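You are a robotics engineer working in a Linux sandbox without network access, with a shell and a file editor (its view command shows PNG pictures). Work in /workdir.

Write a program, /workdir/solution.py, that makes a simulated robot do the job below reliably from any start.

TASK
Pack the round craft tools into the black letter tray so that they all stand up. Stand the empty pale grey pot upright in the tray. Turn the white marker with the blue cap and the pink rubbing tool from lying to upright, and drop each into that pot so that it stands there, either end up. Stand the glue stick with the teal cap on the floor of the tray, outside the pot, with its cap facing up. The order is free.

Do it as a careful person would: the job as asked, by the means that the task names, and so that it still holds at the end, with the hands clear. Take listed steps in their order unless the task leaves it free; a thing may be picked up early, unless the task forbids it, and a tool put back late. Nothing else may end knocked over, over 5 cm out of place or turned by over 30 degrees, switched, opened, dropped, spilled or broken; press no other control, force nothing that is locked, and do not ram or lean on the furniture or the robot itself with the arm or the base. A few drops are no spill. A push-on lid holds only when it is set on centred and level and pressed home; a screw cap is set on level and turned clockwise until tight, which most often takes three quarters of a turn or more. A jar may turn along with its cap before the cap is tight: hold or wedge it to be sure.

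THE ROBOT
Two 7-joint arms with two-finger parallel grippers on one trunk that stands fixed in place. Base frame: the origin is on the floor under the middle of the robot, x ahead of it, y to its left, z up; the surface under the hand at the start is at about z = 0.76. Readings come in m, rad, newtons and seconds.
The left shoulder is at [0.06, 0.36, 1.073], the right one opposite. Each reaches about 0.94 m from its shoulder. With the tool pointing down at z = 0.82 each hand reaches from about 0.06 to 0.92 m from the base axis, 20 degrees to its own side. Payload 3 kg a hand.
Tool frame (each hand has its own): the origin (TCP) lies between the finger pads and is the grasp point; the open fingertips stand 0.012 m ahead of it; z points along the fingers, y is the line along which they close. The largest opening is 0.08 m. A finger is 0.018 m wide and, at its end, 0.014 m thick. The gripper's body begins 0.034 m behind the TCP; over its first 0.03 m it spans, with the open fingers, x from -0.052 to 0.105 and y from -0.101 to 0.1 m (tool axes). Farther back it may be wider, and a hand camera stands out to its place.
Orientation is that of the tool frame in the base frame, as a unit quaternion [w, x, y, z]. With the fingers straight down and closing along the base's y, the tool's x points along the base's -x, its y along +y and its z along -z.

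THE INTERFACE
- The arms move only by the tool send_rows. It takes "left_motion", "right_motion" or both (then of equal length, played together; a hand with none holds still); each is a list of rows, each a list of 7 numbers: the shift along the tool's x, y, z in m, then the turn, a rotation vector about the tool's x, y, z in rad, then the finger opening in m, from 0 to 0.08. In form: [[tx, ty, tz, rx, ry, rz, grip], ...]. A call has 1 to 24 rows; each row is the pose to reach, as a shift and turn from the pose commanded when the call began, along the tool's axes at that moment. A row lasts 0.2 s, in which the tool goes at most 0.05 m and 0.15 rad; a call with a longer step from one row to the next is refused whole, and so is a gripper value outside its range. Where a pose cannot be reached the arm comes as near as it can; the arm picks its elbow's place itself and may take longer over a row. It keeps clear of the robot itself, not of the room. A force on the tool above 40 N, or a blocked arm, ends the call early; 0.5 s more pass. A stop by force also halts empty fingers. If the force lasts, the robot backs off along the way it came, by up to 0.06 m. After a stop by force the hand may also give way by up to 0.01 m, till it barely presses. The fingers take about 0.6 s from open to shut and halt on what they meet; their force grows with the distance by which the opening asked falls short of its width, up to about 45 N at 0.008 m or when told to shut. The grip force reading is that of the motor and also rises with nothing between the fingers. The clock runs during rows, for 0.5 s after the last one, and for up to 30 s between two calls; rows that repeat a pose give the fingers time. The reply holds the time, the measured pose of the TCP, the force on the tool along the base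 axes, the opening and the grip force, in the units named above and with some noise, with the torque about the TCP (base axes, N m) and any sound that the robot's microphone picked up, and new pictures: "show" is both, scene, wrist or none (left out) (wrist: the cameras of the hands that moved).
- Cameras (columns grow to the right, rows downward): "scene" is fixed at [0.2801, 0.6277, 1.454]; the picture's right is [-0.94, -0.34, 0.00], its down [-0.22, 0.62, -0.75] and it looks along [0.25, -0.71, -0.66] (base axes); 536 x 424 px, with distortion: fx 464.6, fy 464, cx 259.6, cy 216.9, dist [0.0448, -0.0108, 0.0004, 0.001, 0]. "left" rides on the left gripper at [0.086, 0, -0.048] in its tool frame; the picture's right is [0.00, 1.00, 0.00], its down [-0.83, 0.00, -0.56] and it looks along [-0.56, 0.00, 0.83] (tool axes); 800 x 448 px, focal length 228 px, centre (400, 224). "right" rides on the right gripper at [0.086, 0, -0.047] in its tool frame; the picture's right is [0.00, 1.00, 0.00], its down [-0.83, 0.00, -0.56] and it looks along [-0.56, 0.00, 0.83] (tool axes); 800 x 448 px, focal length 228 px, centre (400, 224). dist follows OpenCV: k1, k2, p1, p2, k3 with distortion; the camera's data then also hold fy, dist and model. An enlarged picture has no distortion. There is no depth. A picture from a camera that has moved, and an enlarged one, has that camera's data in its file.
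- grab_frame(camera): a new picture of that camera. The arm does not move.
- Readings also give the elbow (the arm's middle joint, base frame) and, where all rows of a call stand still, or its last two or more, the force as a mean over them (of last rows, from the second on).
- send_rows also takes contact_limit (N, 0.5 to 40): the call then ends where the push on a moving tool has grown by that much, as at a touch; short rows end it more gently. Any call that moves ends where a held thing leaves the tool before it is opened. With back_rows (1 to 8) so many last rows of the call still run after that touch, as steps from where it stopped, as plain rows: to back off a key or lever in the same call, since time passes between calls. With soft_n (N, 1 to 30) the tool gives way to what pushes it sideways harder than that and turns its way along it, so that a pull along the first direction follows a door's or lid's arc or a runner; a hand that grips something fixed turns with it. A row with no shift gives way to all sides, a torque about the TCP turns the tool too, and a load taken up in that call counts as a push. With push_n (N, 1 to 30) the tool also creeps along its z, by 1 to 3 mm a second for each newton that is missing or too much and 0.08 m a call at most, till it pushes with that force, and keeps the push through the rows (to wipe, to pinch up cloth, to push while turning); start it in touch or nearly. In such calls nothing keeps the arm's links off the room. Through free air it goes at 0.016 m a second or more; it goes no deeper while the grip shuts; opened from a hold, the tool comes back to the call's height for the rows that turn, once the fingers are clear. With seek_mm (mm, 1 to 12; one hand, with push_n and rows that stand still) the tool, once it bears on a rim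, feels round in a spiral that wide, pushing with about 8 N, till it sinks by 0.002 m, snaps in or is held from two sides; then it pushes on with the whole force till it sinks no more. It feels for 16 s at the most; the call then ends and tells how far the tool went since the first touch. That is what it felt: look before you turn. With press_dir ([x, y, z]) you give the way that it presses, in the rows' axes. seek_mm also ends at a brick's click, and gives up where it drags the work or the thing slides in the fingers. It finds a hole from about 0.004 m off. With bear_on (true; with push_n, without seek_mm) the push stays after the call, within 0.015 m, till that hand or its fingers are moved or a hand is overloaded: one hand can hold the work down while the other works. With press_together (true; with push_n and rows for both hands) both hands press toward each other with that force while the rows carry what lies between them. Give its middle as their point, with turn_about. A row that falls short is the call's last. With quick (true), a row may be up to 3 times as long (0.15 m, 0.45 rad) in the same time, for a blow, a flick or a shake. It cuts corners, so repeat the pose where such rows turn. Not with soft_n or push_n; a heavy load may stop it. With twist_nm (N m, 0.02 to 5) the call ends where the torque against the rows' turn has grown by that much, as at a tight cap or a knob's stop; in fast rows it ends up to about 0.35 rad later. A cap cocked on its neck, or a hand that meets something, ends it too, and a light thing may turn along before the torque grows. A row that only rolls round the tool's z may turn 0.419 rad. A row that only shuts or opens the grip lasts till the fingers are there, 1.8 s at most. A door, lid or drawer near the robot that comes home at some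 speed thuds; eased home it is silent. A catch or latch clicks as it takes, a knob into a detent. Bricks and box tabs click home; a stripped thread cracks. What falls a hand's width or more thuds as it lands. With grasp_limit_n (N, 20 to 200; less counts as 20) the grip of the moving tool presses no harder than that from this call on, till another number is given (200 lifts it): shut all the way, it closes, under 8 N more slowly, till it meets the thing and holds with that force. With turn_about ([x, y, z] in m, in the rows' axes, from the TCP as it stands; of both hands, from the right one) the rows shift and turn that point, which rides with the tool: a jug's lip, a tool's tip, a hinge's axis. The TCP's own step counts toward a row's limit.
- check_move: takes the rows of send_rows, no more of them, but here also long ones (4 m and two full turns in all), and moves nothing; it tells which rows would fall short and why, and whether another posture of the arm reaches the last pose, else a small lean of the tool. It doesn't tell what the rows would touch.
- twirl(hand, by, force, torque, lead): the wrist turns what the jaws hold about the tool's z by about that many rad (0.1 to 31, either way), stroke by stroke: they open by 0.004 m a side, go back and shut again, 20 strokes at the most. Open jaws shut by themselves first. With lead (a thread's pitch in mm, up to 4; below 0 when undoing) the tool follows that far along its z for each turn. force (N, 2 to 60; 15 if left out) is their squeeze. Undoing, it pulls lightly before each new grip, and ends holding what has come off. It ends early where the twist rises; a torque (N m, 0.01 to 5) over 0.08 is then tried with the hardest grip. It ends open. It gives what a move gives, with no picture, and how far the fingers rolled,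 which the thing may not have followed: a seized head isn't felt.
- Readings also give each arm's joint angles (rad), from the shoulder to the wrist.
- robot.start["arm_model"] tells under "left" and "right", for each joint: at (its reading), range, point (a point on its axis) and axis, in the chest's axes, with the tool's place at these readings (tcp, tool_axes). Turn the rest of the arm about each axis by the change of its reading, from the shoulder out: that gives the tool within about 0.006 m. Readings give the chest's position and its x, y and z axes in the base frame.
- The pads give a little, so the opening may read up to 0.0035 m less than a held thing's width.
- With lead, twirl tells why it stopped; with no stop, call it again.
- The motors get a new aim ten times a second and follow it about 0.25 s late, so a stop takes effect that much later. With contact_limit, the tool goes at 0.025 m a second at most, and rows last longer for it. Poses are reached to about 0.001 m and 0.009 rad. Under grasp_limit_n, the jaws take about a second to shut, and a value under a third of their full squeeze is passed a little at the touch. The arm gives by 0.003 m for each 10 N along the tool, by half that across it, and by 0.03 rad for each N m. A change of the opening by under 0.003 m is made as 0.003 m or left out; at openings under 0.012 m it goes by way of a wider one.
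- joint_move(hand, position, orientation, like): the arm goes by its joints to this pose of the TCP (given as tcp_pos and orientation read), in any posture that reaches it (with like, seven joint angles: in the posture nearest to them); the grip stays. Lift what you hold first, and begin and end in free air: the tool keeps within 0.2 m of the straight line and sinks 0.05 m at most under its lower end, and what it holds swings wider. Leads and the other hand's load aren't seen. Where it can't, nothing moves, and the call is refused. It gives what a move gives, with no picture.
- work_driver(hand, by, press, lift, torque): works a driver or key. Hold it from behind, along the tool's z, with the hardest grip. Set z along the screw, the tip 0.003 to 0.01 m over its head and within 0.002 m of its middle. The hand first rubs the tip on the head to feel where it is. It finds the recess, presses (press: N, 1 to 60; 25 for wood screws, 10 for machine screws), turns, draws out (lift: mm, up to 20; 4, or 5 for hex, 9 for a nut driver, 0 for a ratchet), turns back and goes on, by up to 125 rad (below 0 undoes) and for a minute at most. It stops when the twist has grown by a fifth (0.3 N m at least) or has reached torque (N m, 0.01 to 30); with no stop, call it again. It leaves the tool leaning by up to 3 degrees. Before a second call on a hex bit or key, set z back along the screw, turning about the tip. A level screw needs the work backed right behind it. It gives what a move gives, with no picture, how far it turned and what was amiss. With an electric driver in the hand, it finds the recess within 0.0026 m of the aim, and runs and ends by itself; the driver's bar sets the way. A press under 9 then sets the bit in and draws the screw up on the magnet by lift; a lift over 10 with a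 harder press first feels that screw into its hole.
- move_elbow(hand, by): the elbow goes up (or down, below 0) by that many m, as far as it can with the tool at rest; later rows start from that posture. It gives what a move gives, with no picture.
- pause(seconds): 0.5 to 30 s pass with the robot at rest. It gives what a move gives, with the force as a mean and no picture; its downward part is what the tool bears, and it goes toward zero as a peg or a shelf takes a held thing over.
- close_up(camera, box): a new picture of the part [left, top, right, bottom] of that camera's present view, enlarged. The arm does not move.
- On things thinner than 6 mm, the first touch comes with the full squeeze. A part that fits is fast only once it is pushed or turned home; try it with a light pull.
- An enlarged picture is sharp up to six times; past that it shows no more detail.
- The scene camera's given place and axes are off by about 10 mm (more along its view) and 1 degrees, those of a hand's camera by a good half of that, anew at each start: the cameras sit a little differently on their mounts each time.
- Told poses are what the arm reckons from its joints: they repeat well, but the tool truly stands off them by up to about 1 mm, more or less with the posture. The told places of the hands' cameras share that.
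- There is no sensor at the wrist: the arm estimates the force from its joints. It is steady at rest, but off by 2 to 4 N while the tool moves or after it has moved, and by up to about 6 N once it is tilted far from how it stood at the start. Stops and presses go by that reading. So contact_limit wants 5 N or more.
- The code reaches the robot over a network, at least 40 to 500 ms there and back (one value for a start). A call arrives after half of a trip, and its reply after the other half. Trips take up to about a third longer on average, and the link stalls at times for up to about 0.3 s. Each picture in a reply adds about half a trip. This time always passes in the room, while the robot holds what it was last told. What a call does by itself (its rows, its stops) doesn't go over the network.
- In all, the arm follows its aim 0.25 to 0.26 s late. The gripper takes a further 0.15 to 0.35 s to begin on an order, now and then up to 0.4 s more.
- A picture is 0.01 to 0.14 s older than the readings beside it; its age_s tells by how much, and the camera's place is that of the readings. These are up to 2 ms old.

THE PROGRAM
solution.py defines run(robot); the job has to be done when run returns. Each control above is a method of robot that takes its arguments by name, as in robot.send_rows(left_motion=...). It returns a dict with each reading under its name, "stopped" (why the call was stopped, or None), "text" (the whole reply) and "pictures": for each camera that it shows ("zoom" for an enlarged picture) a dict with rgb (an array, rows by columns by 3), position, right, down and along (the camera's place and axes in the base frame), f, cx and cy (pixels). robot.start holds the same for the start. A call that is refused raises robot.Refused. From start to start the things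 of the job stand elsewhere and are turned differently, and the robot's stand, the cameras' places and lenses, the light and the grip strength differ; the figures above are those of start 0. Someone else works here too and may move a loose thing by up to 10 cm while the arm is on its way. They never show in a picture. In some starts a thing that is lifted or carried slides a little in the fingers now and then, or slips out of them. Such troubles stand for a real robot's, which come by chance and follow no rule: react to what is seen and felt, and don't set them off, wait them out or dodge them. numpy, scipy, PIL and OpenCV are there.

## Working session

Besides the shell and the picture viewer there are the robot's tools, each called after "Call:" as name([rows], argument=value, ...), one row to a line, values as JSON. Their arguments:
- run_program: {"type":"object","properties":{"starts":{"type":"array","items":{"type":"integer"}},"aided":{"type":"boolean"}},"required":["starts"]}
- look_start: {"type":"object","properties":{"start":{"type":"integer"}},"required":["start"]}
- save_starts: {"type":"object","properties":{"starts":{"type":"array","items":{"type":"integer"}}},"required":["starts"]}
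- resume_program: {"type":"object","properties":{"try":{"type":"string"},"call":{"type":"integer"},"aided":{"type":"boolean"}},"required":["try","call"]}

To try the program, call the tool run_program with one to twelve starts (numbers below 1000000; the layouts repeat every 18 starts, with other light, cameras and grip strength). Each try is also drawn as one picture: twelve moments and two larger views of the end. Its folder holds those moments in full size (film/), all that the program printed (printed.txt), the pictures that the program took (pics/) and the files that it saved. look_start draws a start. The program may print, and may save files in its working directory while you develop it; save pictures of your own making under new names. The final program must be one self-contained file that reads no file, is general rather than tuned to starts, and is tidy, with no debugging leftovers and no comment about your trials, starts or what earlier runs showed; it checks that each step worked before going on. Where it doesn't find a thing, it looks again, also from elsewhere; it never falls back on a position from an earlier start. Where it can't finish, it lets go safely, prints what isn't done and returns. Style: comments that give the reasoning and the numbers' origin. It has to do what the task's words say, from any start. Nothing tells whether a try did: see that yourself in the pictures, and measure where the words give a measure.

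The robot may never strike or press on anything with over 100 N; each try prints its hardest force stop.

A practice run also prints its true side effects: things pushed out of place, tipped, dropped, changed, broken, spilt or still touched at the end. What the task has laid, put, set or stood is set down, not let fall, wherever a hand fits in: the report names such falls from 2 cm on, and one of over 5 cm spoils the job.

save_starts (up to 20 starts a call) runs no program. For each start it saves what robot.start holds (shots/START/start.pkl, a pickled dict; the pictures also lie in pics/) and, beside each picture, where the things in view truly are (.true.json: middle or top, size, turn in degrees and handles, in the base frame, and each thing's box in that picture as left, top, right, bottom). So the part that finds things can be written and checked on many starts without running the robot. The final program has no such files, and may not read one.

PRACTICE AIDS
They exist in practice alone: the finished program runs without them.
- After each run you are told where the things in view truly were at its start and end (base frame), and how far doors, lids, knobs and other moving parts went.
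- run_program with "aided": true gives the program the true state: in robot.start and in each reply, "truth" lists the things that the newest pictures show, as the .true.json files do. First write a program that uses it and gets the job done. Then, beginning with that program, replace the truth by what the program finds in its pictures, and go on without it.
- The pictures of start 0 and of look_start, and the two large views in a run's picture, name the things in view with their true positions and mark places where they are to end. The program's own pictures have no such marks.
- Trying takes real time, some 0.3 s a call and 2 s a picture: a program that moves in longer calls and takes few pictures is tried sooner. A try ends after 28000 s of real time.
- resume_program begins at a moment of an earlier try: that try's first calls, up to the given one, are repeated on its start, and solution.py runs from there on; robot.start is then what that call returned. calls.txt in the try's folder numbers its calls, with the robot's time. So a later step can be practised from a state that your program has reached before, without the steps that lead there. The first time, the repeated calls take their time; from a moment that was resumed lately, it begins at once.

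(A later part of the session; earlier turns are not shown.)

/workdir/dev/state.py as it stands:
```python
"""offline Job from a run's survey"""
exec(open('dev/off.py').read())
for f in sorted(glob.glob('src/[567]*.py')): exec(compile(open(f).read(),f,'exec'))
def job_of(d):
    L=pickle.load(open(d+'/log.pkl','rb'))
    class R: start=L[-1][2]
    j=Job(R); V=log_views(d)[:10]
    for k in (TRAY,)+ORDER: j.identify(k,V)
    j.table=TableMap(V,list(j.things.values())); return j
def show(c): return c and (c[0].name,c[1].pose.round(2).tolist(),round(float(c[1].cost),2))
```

Call:
run_program(starts=[180,181,182,183,184,185,186,187,188,189,190,191])

```text
start 180: the program ran to its end; ended at 502 s after 283 calls; force stops 0; side effects: none; picture: runs/020_start180/film.png
truly, at the start (base frame, m): brush pot middle [0.557, -0.006, 0.807], turned -121.0 degrees; tray top [0.511, -0.319, 0.764], turned 173.0 degrees; marker pen middle [0.583, 0.277, 0.769], turned -29.0 degrees; burnisher middle [0.819, 0.078, 0.772], turned -140.0 degrees; glue stick middle [0.454, 0.145, 0.808], turned -3.0 degrees; letter tray middle [0.511, -0.319, 0.792], turned 173.0 degrees
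truly, at the end (base frame, m): brush pot middle [0.529, -0.25, 0.811], turned -153.0 degrees; tray top [0.511, -0.319, 0.764], turned 173.0 degrees; marker pen middle [0.519, -0.268, 0.835], turned -117.0 degrees; burnisher middle [0.51, -0.249, 0.826], turned -116.0 degrees; glue stick middle [0.518, -0.373, 0.812], turned -8.0 degrees
truly, parts that move: glue gun switch slides from 0 (shut) to 8 (open) mm: 0 at the start, 0 to 0 on the way, 0 at the end; glue gun trigger slides from 0 (shut) to 12 (open) mm: -0 at the start, -0 to -0 on the way, -0 at the end; loaded glue stick slides from 0 (shut) to 50 (open) mm: 0 at the start, 0 to 0 on the way, 0 at the end
All four things stand in the tray.

start 181: the program ran to its end; ended at 326 s after 185 calls; force stops 0; side effects: none; picture: runs/020_start181/film.png
truly, at the start (base frame, m): brush pot middle [0.547, -0.004, 0.807], turned -162.0 degrees; tray top [0.462, -0.496, 0.764], turned -13.0 degrees; marker pen middle [0.456, 0.202, 0.769], turned -38.0 degrees; burnisher middle [0.769, 0.078, 0.772], turned -140.0 degrees; glue stick middle [0.416, 0.067, 0.808], turned 47.0 degrees; glue gun switch middle [0.685, -0.44, 0.792], slid to 0.0 (shut 0.0, open 0.008); hot glue gun middle [0.72, -0.405, 0.775], turned -90.0 degrees; white backing board middle [0.733, 0.268, 0.761], turned -77.0 degrees; spent backing paper middle [0.762, 0.234, 0.763], its own corners [[0.734, 0.248, 0.763], [0.732, 0.222, 0.763], [0.79, 0.225, 0.763], [0.792, 0.241, 0.763]], 100% lying open; glue gun trigger middle [0.72, -0.408, 0.775], slid to -0.0 (shut 0.0, open 0.012); loaded glue stick middle [0.685, -0.473, 0.776], slid to 0.0 (shut 0.0, open 0.05); letter tray middle [0.462, -0.496,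 0.792], turned -13.0 degrees; silicone glue mat middle [0.725, -0.42, 0.761], turned -88.0 degrees; olive sprig transfer middle [0.79, 0.113, 0.767], its own corners [[0.79, 0.126, 0.767], [0.754, 0.097, 0.767], [0.823, 0.111, 0.767], [0.828, 0.13, 0.767]], 100% lying open; printout middle [0.801, 0.304, 0.763], its own corners [[0.741, 0.379, 0.763], [0.744, 0.227, 0.763], [0.86, 0.229, 0.763], [0.857, 0.381, 0.761]], 100% lying open; small leaf transfer middle [0.782, -0.194, 0.76], its own corners [[0.746, -0.188, 0.76], [0.769, -0.205, 0.76], [0.796, -0.204, 0.76], [0.818, -0.186, 0.76]], 100% lying open
truly, at the end (base frame, m): brush pot middle [0.481, -0.425, 0.811], turned 165.0 degrees; tray top [0.462, -0.496, 0.764], turned -13.0 degrees; marker pen middle [0.497, -0.417, 0.835], turned 117.0 degrees; burnisher middle [0.486, -0.444, 0.826], turned -93.0 degrees; glue stick middle [0.435, -0.548, 0.812], turned 22.0 degrees; letter tray middle [0.462, -0.496, 0.792], turned -13.0 degrees; old wood plaque middle [0.7, 0.665, 0.766], turned -94.0 degrees
truly, parts that move: glue gun switch slides from 0 (shut) to 8 (open) mm: 0 at the start, 0 to 0 on the way, 0 at the end; glue gun trigger slides from 0 (shut) to 12 (open) mm: -0 at the start, -0 to -0 on the way, -0 at the end; loaded glue stick slides from 0 (shut) to 50 (open) mm: 0 at the start, 0 to 0 on the way, 0 at the end
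All four things stand in the tray.

start 182: the program ran to its end; ended at 353 s after 190 calls; force stops 0; side effects: none; picture: runs/020_start182/film.png
truly, at the start (base frame, m): brush pot middle [0.526, -0.001, 0.807], turned -177.0 degrees; tray top [0.491, -0.283, 0.764], turned 2.0 degrees; marker pen middle [0.532, 0.335, 0.769], turned 162.0 degrees; burnisher middle [0.769, 0.078, 0.772], turned -140.0 degrees; glue stick middle [0.565, 0.14, 0.808], turned -40.0 degrees; letter tray middle [0.491, -0.283, 0.792], turned 2.0 degrees; glue gun switch middle [0.685, -0.44, 0.792], slid to 0.0 (shut 0.0, open 0.008); glue gun trigger middle [0.72, -0.408, 0.775], slid to -0.0 (shut 0.0, open 0.012); hot glue gun middle [0.72, -0.405, 0.775], turned -90.0 degrees; loaded glue stick middle [0.685, -0.473, 0.776], slid to 0.0 (shut 0.0, open 0.05); silicone glue mat middle [0.725, -0.42, 0.761], turned -88.0 degrees; small leaf transfer middle [0.782, -0.194, 0.76], its own corners [[0.746, -0.189, 0.76], [0.769, -0.205, 0.76], [0.796, -0.204, 0.76], [0.818, -0.186, 0.76]], 100% lying open; white backing board middle [0.733, 0.268, 0.761], turned -77.0 degrees; spent backing paper middle [0.762, 0.234, 0.763], its own corners [[0.734, 0.248, 0.763], [0.732, 0.222, 0.763], [0.79, 0.224, 0.763], [0.792, 0.24, 0.763]], 100% lying open; printout middle [0.801, 0.304, 0.763], its own corners [[0.741, 0.379, 0.763], [0.744, 0.227, 0.763], [0.86, 0.229, 0.763], [0.857, 0.381, 0.761]], 100% lying open; large leaf transfer middle [0.836, -0.215, 0.76], its own corners [[0.819, -0.19, 0.76], [0.804, -0.215, 0.76], [0.851, -0.242, 0.76], [0.87, -0.217, 0.76]], 100% lying open
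truly, at the end (base frame, m): brush pot middle [0.505, -0.216, 0.811], turned -179.0 degrees; tray top [0.491, -0.283, 0.764], turned 2.0 degrees; marker pen middle [0.519, -0.225, 0.835], turned -101.0 degrees; burnisher middle [0.49, -0.237, 0.825], turned -123.0 degrees; glue stick middle [0.501, -0.341, 0.812], turned -49.0 degrees
truly, parts that move: glue gun switch slides from 0 (shut) to 8 (open) mm: 0 at the start, 0 to 0 on the way, 0 at the end; glue gun trigger slides from 0 (shut) to 12 (open) mm: -0 at the start, -0 to -0 on the way, -0 at the end; loaded glue stick slides from 0 (shut) to 50 (open) mm: 0 at the start, 0 to 0 on the way, 0 at the end
All four things stand in the tray.

start 183: the program ran to its end; ended at 295 s after 162 calls; force stops 0; side effects: none; picture: runs/020_start183/film.png
truly, at the start (base frame, m): brush pot middle [0.465, 0.043, 0.807], turned 100.0 degrees; tray top [0.445, -0.373, 0.764], turned -165.0 degrees; marker pen middle [0.431, 0.364, 0.769], turned 50.0 degrees; burnisher middle [0.769, 0.078, 0.772], turned -140.0 degrees; glue stick middle [0.381, 0.12, 0.808], turned 152.0 degrees; letter tray middle [0.445, -0.373, 0.792], turned -165.0 degrees; glue gun switch middle [0.685, -0.44, 0.792], slid to 0.0 (shut 0.0, open 0.008); glue gun trigger middle [0.72, -0.408, 0.775], slid to -0.0 (shut 0.0, open 0.012); hot glue gun middle [0.72, -0.405, 0.775], turned -90.0 degrees; loaded glue stick middle [0.685, -0.473, 0.776], slid to 0.0 (shut 0.0, open 0.05); small leaf transfer middle [0.782, -0.194, 0.76], its own corners [[0.746, -0.189, 0.76], [0.769, -0.205, 0.76], [0.796, -0.204, 0.76], [0.818, -0.186, 0.76]], 100% lying open; silicone glue mat middle [0.725, -0.42, 0.761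], turned -88.0 degrees; large leaf transfer middle [0.836, -0.215, 0.76], its own corners [[0.819, -0.19, 0.76], [0.804, -0.215, 0.76], [0.851, -0.242, 0.76], [0.87, -0.217, 0.76]], 100% lying open
truly, at the end (base frame, m): brush pot middle [0.435, -0.306, 0.811], turned 68.0 degrees; tray top [0.445, -0.373, 0.764], turned -165.0 degrees; marker pen middle [0.445, -0.319, 0.833], turned -73.0 degrees; burnisher middle [0.422, -0.314, 0.827], turned -168.0 degrees; glue stick middle [0.469, -0.43, 0.812], turned 152.0 degrees; old wood plaque middle [0.7, 0.665, 0.766], turned -94.0 degrees
truly, parts that move: glue gun switch slides from 0 (shut) to 8 (open) mm: 0 at the start, 0 to 0 on the way, 0 at the end; glue gun trigger slides from 0 (shut) to 12 (open) mm: -0 at the start, -0 to -0 on the way, -0 at the end; loaded glue stick slides from 0 (shut) to 50 (open) mm: 0 at the start, 0 to 0 on the way, 0 at the end
All four things stand in the tray.

start 184: the program ran to its end; ended at 328 s after 164 calls; force stops 0; side effects: none; picture: runs/020_start184/film.png
truly, at the start (base frame, m): brush pot middle [0.536, 0.164, 0.807], turned 91.0 degrees; tray top [0.496, -0.41, 0.764], turned 17.0 degrees; marker pen middle [0.575, 0.277, 0.769], turned 132.0 degrees; burnisher middle [0.819, 0.028, 0.772], turned -140.0 degrees; glue stick middle [0.498, -0.045, 0.808], turned -81.0 degrees; letter tray middle [0.496, -0.41, 0.792], turned 17.0 degrees
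truly, at the end (base frame, m): brush pot middle [0.516, -0.352, 0.811], turned 97.0 degrees; tray top [0.496, -0.41, 0.764], turned 17.0 degrees; marker pen middle [0.51, -0.372, 0.835], turned -20.0 degrees; burnisher middle [0.538, -0.353, 0.824], turned -5.0 degrees; glue stick middle [0.535, -0.47, 0.812], turned -81.0 degrees; letter tray middle [0.496, -0.41, 0.792], turned 17.0 degrees
truly, parts that move: glue gun trigger slides from 0 (shut) to 12 (open) mm: -0 at the start, -0 to -0 on the way, -0 at the end; glue gun switch slides from 0 (shut) to 8 (open) mm: 0 at the start, 0 to 0 on the way, 0 at the end; loaded glue stick slides from 0 (shut) to 50 (open) mm: 0 at the start, 0 to 0 on the way, 0 at the end
All four things stand in the tray.

start 185: the program ran to its end; ended at 360 s after 177 calls; force stops 0; side effects: none; picture: runs/020_start185/film.png
truly, at the start (base frame, m): brush pot middle [0.589, 0.035, 0.807], turned -164.0 degrees; tray top [0.456, -0.209, 0.764], turned 92.0 degrees; marker pen middle [0.392, 0.038, 0.769], turned -112.0 degrees; burnisher middle [0.769, 0.078, 0.772], turned -140.0 degrees; glue stick middle [0.505, 0.017, 0.808], turned -97.0 degrees; letter tray middle [0.456, -0.209, 0.792], turned 92.0 degrees; white backing board middle [0.733, 0.268, 0.761], turned -77.0 degrees; spent backing paper middle [0.762, 0.234, 0.763], its own corners [[0.734, 0.248, 0.763], [0.732, 0.222, 0.763], [0.79, 0.225, 0.763], [0.792, 0.241, 0.763]], 100% lying open; olive sprig transfer middle [0.79, 0.113, 0.767], its own corners [[0.79, 0.126, 0.767], [0.754, 0.097, 0.767], [0.823, 0.111, 0.767], [0.828, 0.13, 0.767]], 100% lying open; printout middle [0.801, 0.304, 0.763], its own corners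 [[0.741, 0.379, 0.763], [0.744, 0.227, 0.763], [0.86, 0.229, 0.763], [0.857, 0.381, 0.761]], 100% lying open; glue gun switch middle [0.685, -0.44, 0.792], slid to 0.0 (shut 0.0, open 0.008); hot glue gun middle [0.72, -0.405, 0.775], turned -90.0 degrees; glue gun trigger middle [0.72, -0.408, 0.775], slid to -0.0 (shut 0.0, open 0.012); lid middle [0.91, 0.4, 0.839], turned -100.0 degrees
truly, at the end (base frame, m): brush pot middle [0.525, -0.215, 0.811], turned -165.0 degrees; tray top [0.456, -0.209, 0.764], turned 92.0 degrees; marker pen middle [0.523, -0.193, 0.835], turned -2.0 degrees; burnisher middle [0.518, -0.238, 0.824], turned -109.0 degrees; glue stick middle [0.401, -0.191, 0.812], turned -97.0 degrees; old wood plaque middle [0.7, 0.665, 0.766], turned -94.0 degrees
truly, parts that move: glue gun switch slides from 0 (shut) to 8 (open) mm: 0 at the start, 0 to 0 on the way, 0 at the end; glue gun trigger slides from 0 (shut) to 12 (open) mm: -0 at the start, -0 to -0 on the way, -0 at the end; loaded glue stick slides from 0 (shut) to 50 (open) mm: 0 at the start, 0 to 0 on the way, 0 at the end
All four things stand in the tray.

start 186: the program ran to its end; ended at 368 s after 211 calls; force stops 0; side effects: none; picture: runs/020_start186/film.png
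truly, at the start (base frame, m): brush pot middle [0.485, 0.033, 0.807], turned -106.0 degrees; tray top [0.415, -0.327, 0.764], turned 149.0 degrees; marker pen middle [0.432, 0.294, 0.769], turned -64.0 degrees; burnisher middle [0.719, 0.128, 0.772], turned -140.0 degrees; glue stick middle [0.307, 0.055, 0.808], turned -90.0 degrees; small leaf transfer middle [0.732, -0.144, 0.76], its own corners [[0.696, -0.139, 0.76], [0.719, -0.155, 0.76], [0.746, -0.154, 0.76], [0.768, -0.136, 0.76]], 100% lying open; glue gun switch middle [0.635, -0.39, 0.792], slid to 0.0 (shut 0.0, open 0.008); glue gun trigger middle [0.67, -0.358, 0.775], slid to -0.0 (shut 0.0, open 0.012); large leaf transfer middle [0.786, -0.165, 0.76], its own corners [[0.769, -0.14, 0.76], [0.754, -0.165, 0.76], [0.801, -0.192, 0.76], [0.82, -0.167, 0.76]], 100% lying open; hot glue gun middle [0.67, -0.355, 0.775], turned -90.0 degrees; wooden heart middle [0.822, -0.251, 0.762], turned -70.0 degrees; silicone glue mat middle [0.675, -0.37, 0.761], turned -88.0 degrees; spent backing paper middle [0.712, 0.284, 0.763], its own corners [[0.684, 0.298, 0.763], [0.682, 0.272, 0.763], [0.74, 0.274, 0.763], [0.742, 0.29, 0.763]], 100% lying open; white backing board middle [0.683, 0.318, 0.761], turned -77.0 degrees; olive sprig transfer middle [0.74, 0.163, 0.767], its own corners [[0.74, 0.176, 0.767], [0.704, 0.147, 0.767], [0.774, 0.161, 0.767], [0.778, 0.18, 0.767]], 100% lying open; loaded glue stick middle [0.635, -0.423, 0.776], slid to 0.0 (shut 0.0, open 0.05)
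truly, at the end (base frame, m): brush pot middle [0.461, -0.276, 0.811], turned -103.0 degrees; tray top [0.415, -0.327, 0.764], turned 149.0 degrees; marker pen middle [0.48, -0.266, 0.835], turned -142.0 degrees; burnisher middle [0.445, -0.29, 0.826], turned -151.0 degrees; glue stick middle [0.37, -0.328, 0.812], turned -101.0 degrees; old wood plaque middle [0.65, 0.715, 0.766], turned -94.0 degrees; bare wood plaque middle [0.66, 0.52, 0.766], turned -87.0 degrees
truly, parts that move: glue gun switch slides from 0 (shut) to 8 (open) mm: 0 at the start, 0 to 0 on the way, 0 at the end; glue gun trigger slides from 0 (shut) to 12 (open) mm: -0 at the start, -0 to -0 on the way, -0 at the end; loaded glue stick slides from 0 (shut) to 50 (open) mm: 0 at the start, 0 to 0 on the way, 0 at the end
All four things stand in the tray.

start 187: the program ran to its end; ended at 417 s after 214 calls; force stops 0; side effects: none; picture: runs/020_start187/film.png
truly, at the start (base frame, m): brush pot middle [0.452, -0.089, 0.807], turned -64.0 degrees; tray top [0.468, -0.356, 0.764], turned -172.0 degrees; marker pen middle [0.494, 0.239, 0.769], turned -55.0 degrees; burnisher middle [0.769, 0.028, 0.772], turned -140.0 degrees; glue stick middle [0.49, 0.069, 0.808], turned -53.0 degrees; letter tray middle [0.468, -0.356, 0.792], turned -172.0 degrees; white backing board middle [0.733, 0.218, 0.761], turned -77.0 degrees; spent backing paper middle [0.762, 0.184, 0.763], its own corners [[0.734, 0.198, 0.763], [0.732, 0.172, 0.763], [0.79, 0.174, 0.763], [0.792, 0.19, 0.763]], 100% lying open; lid middle [0.91, 0.35, 0.839], turned -100.0 degrees; printout middle [0.801, 0.254, 0.763], its own corners [[0.741, 0.329, 0.763], [0.744, 0.177, 0.763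], [0.86, 0.179, 0.763], [0.857, 0.331, 0.761]], 100% lying open; bare wood plaque middle [0.71, 0.42, 0.766], turned -87.0 degrees
truly, at the end (base frame, m): brush pot middle [0.465, -0.291, 0.811], turned -66.0 degrees; tray top [0.468, -0.356, 0.764], turned -172.0 degrees; marker pen middle [0.456, -0.303, 0.831], turned 82.0 degrees; burnisher middle [0.474, -0.313, 0.824], turned -63.0 degrees; glue stick middle [0.491, -0.416, 0.812], turned -30.0 degrees
truly, parts that move: glue gun trigger slides from 0 (shut) to 12 (open) mm: -0 at the start, -0 to -0 on the way, -0 at the end; glue gun switch slides from 0 (shut) to 8 (open) mm: 0 at the start, 0 to 0 on the way, 0 at the end; loaded glue stick slides from 0 (shut) to 50 (open) mm: 0 at the start, 0 to 0 on the way, 0 at the end
All four things stand in the tray.

start 188: the program ran to its end; ended at 345 s after 181 calls; force stops 0; side effects: none; picture: runs/020_start188/film.png
truly, at the start (base frame, m): brush pot middle [0.569, 0.142, 0.807], turned 8.0 degrees; tray top [0.474, -0.325, 0.764], turned 103.0 degrees; marker pen middle [0.513, 0.295, 0.769], turned -114.0 degrees; burnisher middle [0.769, 0.078, 0.772], turned -140.0 degrees; glue stick middle [0.412, -0.142, 0.808], turned 21.0 degrees; letter tray middle [0.474, -0.325, 0.792], turned 103.0 degrees; white backing board middle [0.733, 0.268, 0.761], turned -77.0 degrees; glue gun switch middle [0.685, -0.44, 0.792], slid to 0.0 (shut 0.0, open 0.008); spent backing paper middle [0.762, 0.234, 0.763], its own corners [[0.734, 0.248, 0.763], [0.732, 0.222, 0.763], [0.79, 0.225, 0.763], [0.792, 0.241, 0.763]], 100% lying open; small leaf transfer middle [0.782, -0.194, 0.76], its own corners [[0.746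, -0.188, 0.76], [0.769, -0.205, 0.76], [0.796, -0.204, 0.76], [0.818, -0.186, 0.76]], 100% lying open; glue gun trigger middle [0.72, -0.408, 0.775], slid to -0.0 (shut 0.0, open 0.012); hot glue gun middle [0.72, -0.405, 0.775], turned -90.0 degrees; silicone glue mat middle [0.725, -0.42, 0.761], turned -88.0 degrees; bare wood plaque middle [0.71, 0.47, 0.766], turned -87.0 degrees; loaded glue stick middle [0.685, -0.473, 0.776], slid to 0.0 (shut 0.0, open 0.05); printout middle [0.801, 0.304, 0.763], its own corners [[0.741, 0.379, 0.763], [0.744, 0.227, 0.763], [0.86, 0.229, 0.763], [0.857, 0.381, 0.761]], 100% lying open
truly, at the end (base frame, m): brush pot middle [0.54, -0.305, 0.811], turned 17.0 degrees; tray top [0.474, -0.325, 0.764], turned 103.0 degrees; marker pen middle [0.548, -0.289, 0.835], turned -11.0 degrees; burnisher middle [0.555, -0.304, 0.824], turned 8.0 degrees; glue stick middle [0.415, -0.325, 0.812], turned 20.0 degrees
truly, parts that move: glue gun switch slides from 0 (shut) to 8 (open) mm: 0 at the start, 0 to 0 on the way, 0 at the end; glue gun trigger slides from 0 (shut) to 12 (open) mm: -0 at the start, -0 to -0 on the way, -0 at the end; loaded glue stick slides from 0 (shut) to 50 (open) mm: 0 at the start, 0 to 0 on the way, 0 at the end
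All four things stand in the tray.

start 189: the program ran to its end; ended at 298 s after 161 calls; force stops 0; side effects: none; picture: runs/020_start189/film.png
truly, at the start (base frame, m): brush pot middle [0.399, -0.061, 0.807], turned 40.0 degrees; tray top [0.449, -0.316, 0.764], turned 90.0 degrees; marker pen middle [0.449, 0.042, 0.769], turned 161.0 degrees; burnisher middle [0.769, 0.028, 0.772], turned -140.0 degrees; glue stick middle [0.368, 0.128, 0.808], turned 58.0 degrees; letter tray middle [0.449, -0.316, 0.792], turned 90.0 degrees; white backing board middle [0.733, 0.218, 0.761], turned -77.0 degrees; spent backing paper middle [0.762, 0.184, 0.763], its own corners [[0.734, 0.198, 0.763], [0.732, 0.172, 0.763], [0.79, 0.175, 0.763], [0.792, 0.191, 0.763]], 100% lying open; glue gun switch middle [0.685, -0.49, 0.792], slid to 0.0 (shut 0.0, open 0.008); printout middle [0.801, 0.254, 0.763], its own corners [[0.741, 0.329, 0.763], [0.744, 0.177, 0.763], [0.86, 0.179, 0.763], [0.857, 0.331, 0.761]], 100% lying open; hot glue gun middle [0.72, -0.455, 0.775], turned -90.0 degrees; glue gun trigger middle [0.72, -0.458, 0.775], slid to -0.0 (shut 0.0, open 0.012); lid middle [0.91, 0.35, 0.839], turned -100.0 degrees; loaded glue stick middle [0.685, -0.523, 0.776], slid to 0.0 (shut 0.0, open 0.05); olive sprig transfer middle [0.79, 0.063, 0.767], its own corners [[0.79, 0.076, 0.767], [0.754, 0.047, 0.767], [0.823, 0.061, 0.767], [0.828, 0.08, 0.767]], 100% lying open; silicone glue mat middle [0.725, -0.47, 0.761], turned -88.0 degrees
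truly, at the end (base frame, m): brush pot middle [0.425, -0.293, 0.811], turned 38.0 degrees; tray top [0.449, -0.316, 0.764], turned 90.0 degrees; marker pen middle [0.435, -0.28, 0.835], turned 129.0 degrees; burnisher middle [0.407, -0.308, 0.824], turned -141.0 degrees; glue stick middle [0.53, -0.283, 0.812], turned 59.0 degrees
truly, parts that move: glue gun switch slides from 0 (shut) to 8 (open) mm: 0 at the start, 0 to 0 on the way, 0 at the end; glue gun trigger slides from 0 (shut) to 12 (open) mm: -0 at the start, -0 to -0 on the way, -0 at the end; loaded glue stick slides from 0 (shut) to 50 (open) mm: 0 at the start, 0 to 0 on the way, 0 at the end
All four things stand in the tray.

start 190: the program ran to its end; ended at 323 s after 157 calls; force stops 0; side effects: none; picture: runs/020_start190/film.png
truly, at the start (base frame, m): brush pot middle [0.442, 0.016, 0.807], turned -3.0 degrees; tray top [0.45, -0.269, 0.764], turned 8.0 degrees; marker pen middle [0.463, 0.132, 0.769], turned -8.0 degrees; burnisher middle [0.769, 0.078, 0.772], turned -140.0 degrees; glue stick middle [0.366, 0.057, 0.808], turned 60.0 degrees; letter tray middle [0.45, -0.269, 0.792], turned 8.0 degrees; white backing board middle [0.733, 0.268, 0.761], turned -77.0 degrees; spent backing paper middle [0.762, 0.234, 0.763], its own corners [[0.734, 0.248, 0.763], [0.732, 0.222, 0.763], [0.79, 0.225, 0.763], [0.792, 0.241, 0.763]], 100% lying open; small leaf transfer middle [0.782, -0.194, 0.76], its own corners [[0.746, -0.188, 0.76], [0.769, -0.205, 0.76], [0.796, -0.204, 0.76], [0.818, -0.186, 0.76]], 100% lying open; printout middle [0.801, 0.304, 0.763], its own corners [[0.741, 0.379, 0.763], [0.744, 0.227, 0.763], [0.86, 0.229, 0.763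], [0.857, 0.381, 0.761]], 100% lying open; bare wood plaque middle [0.71, 0.47, 0.766], turned -87.0 degrees; glue gun switch middle [0.685, -0.44, 0.792], slid to 0.0 (shut 0.0, open 0.008); glue gun trigger middle [0.72, -0.408, 0.775], slid to -0.0 (shut 0.0, open 0.012); hot glue gun middle [0.72, -0.405, 0.775], turned -90.0 degrees; lid middle [0.91, 0.4, 0.839], turned -100.0 degrees; large leaf transfer middle [0.836, -0.215, 0.76], its own corners [[0.819, -0.19, 0.76], [0.804, -0.215, 0.76], [0.851, -0.242, 0.76], [0.871, -0.216, 0.76]], 100% lying open
truly, at the end (base frame, m): brush pot middle [0.452, -0.196, 0.811], turned -6.0 degrees; tray top [0.45, -0.269, 0.764], turned 8.0 degrees; marker pen middle [0.461, -0.178, 0.835], turned 108.0 degrees; burnisher middle [0.44, -0.214, 0.826], turned -138.0 degrees; glue stick middle [0.475, -0.321, 0.812], turned 50.0 degrees
truly, parts that move: glue gun switch slides from 0 (shut) to 8 (open) mm: 0 at the start, 0 to 0 on the way, 0 at the end; glue gun trigger slides from 0 (shut) to 12 (open) mm: -0 at the start, -0 to -0 on the way, -0 at the end; loaded glue stick slides from 0 (shut) to 50 (open) mm: 0 at the start, 0 to 0 on the way, 0 at the end
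All four things stand in the tray.

start 191: the program ran to its end; ended at 468 s after 236 calls; force stops 0; side effects: none; picture: runs/020_start191/film.png
truly, at the start (base frame, m): brush pot middle [0.63, 0.012, 0.807], turned 176.0 degrees; tray top [0.523, -0.246, 0.764], turned -30.0 degrees; marker pen middle [0.574, 0.181, 0.769], turned -140.0 degrees; burnisher middle [0.819, 0.128, 0.772], turned -140.0 degrees; glue stick middle [0.487, 0.008, 0.808], turned -75.0 degrees; letter tray middle [0.523, -0.246, 0.792], turned -30.0 degrees; glue gun switch middle [0.735, -0.39, 0.792], slid to 0.0 (shut 0.0, open 0.008)
truly, at the end (base frame, m): brush pot middle [0.549, -0.169, 0.811], turned 176.0 degrees; tray top [0.523, -0.246, 0.764], turned -30.0 degrees; marker pen middle [0.564, -0.178, 0.835], turned -116.0 degrees; burnisher middle [0.538, -0.181, 0.827], turned -123.0 degrees; glue stick middle [0.481, -0.265, 0.812], turned -67.0 degrees
truly, parts that move: glue gun switch slides from 0 (shut) to 8 (open) mm: 0 at the start, 0 to 0 on the way, 0 at the end; glue gun trigger slides from 0 (shut) to 12 (open) mm: -0 at the start, -0 to -0 on the way, -0 at the end; loaded glue stick slides from 0 (shut) to 50 (open) mm: 0 at the start, 0 to 0 on the way, 0 at the end
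All four things stand in the tray.
```

View /workdir/runs/020_start180/film.png

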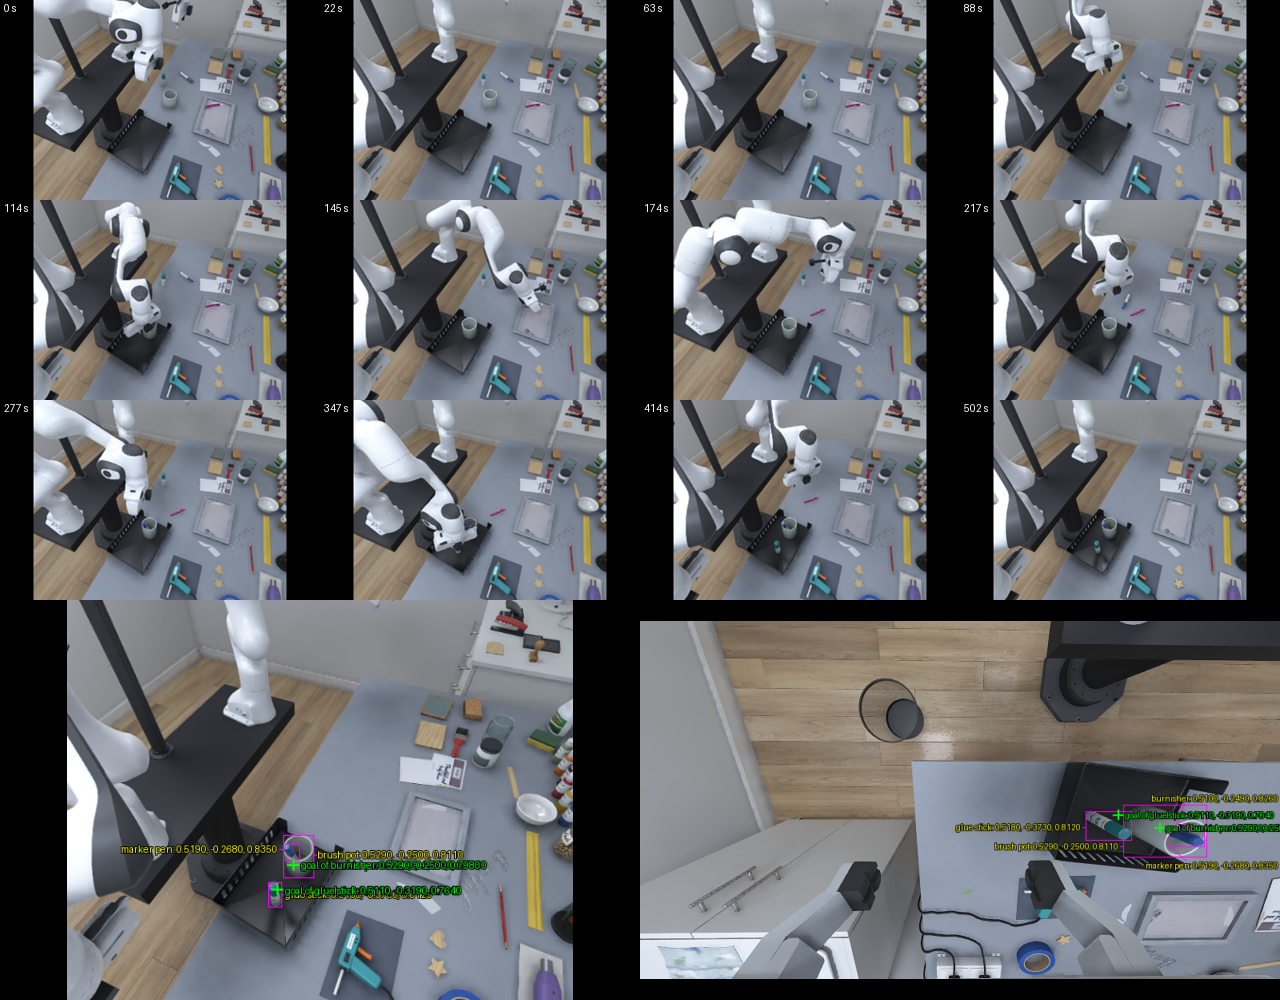

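```bash
cd /workdir; ls runs/020_start180 runs/020_start180/film; head -c 1500 runs/020_start180/calls.txt; for s in 180 181 182 183 184 185 186 187 188 189 190 191; do echo $s $(grep -c -i "left the tool" runs/020_start$s/calls.txt); done; cat dev/plain.py
```

```text
runs/020_start180:
calls.txt
film
film.png
pics
printed.txt
solution.py

runs/020_start180/film:
00_0s.png
01_22s.png
02_63s.png
03_88s.png
04_114s.png
05_145s.png
06_174s.png
07_217s.png
08_277s.png
09_347s.png
10_414s.png
11_502s.png
1 3.4 s joint_move
2 4.3 s send_rows
3 5.4 s joint_move
4 5.5 s grab_frame
5 8.2 s joint_move
6 8.4 s grab_frame
7 11.0 s joint_move
8 11.2 s grab_frame
9 14.3 s joint_move
10 14.4 s grab_frame
11 16.8 s joint_move
12 17.0 s grab_frame
13 20.3 s joint_move
14 21.9 s send_rows
15 24.3 s joint_move
16 24.5 s grab_frame
17 27.2 s joint_move
18 27.3 s grab_frame
19 29.9 s joint_move
20 30.1 s grab_frame
21 33.0 s joint_move
22 33.2 s grab_frame
23 35.6 s joint_move
24 35.7 s grab_frame
25 62.8 s joint_move
26 64.2 s send_rows
27 67.1 s joint_move
28 68.2 s send_rows
29 68.3 s grab_frame
30 72.1 s send_rows
31 72.2 s grab_frame
32 74.2 s send_rows
33 75.3 s send_rows
34 77.7 s joint_move
35 78.6 s send_rows
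36 78.7 s grab_frame
37 80.0 s send_rows
38 80.2 s grab_frame
39 82.1 s send_rows
40 82.2 s grab_frame
41 84.4 s send_rows
42 84.6 s grab_frame
43 88.4 s send_rows
44 89.9 s joint_move
45 91.0 s send_rows
46 91.1 s grab_frame
47 94.9 s send_rows
48 95.0 s grab_frame
49 97.4 s send_rows
50 97.5 s grab_frame
51 99.5 s send_rows
52 101.0 s send_rows
53 102.4 s send_rows
54 102.6 s grab_frame
55 106.9 s send_rows
56 107.1 s grab_frame
57 108.1 s send_rows
58 109.6 s send_rows
59 112.3 s send_rows
60 113.5 s send_rows
61 115.4 s send_rows
62 116.7 s send_rows
63 120.6 s joint_move
64 122.9 s joint_move
65 124.0 s send_rows
66 124.1 s grab_frame
67 125.4 s send_rows
68 125.6 s grab_frame
69 127.5 s send_rows
70 127.7 s grab_frame
71 130.1 s send_rows
72 130.3 s grab_frame
73 134.0 s 180 0
181 0
182 0
183 0
184 0
185 0
186 0
187 0
188 0
189 0
190 0
191 0
"""views of a plain run, from its pics folder"""
exec(open('dev/state.py').read())
import json,os
def plain_views(d,width=.08):
    C={a:Camera() for a in ('left','right')}; out=[]
    B=np.column_stack([(0,1,0),(-.829,0,-.559),(-.559,0,.829)])
    for f in sorted(glob.glob(d+'/pics/*t.png')):
        n,a=os.path.basename(f)[:-4].split('_')
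        if int(n)==0: continue
        p=json.load(open(f[:-3]+'json')); p['rgb']=cv2.imread(f)[:,:,::-1].copy()
        A=np.column_stack([p['right'],p['down'],p['along']])@B.T
        v=View(p,C[a],np.r_[np.array(p['position'])-A@CAMERA_ON_TOOL,tool_angles(A)],width); v.arm=a; v.n=int(n); out.append(v)
    for a,V in (('left',out[:5]),('right',out[5:10])): calibrate(C[a],V)
    return out
def desc(t): return t and f'{t.kind.name[:3]} {t.middle} tilt {np.degrees(t.tilt):.0f} yaw {np.degrees(bearing(t.axis)):.0f} sc {t.score:.2f}'
```

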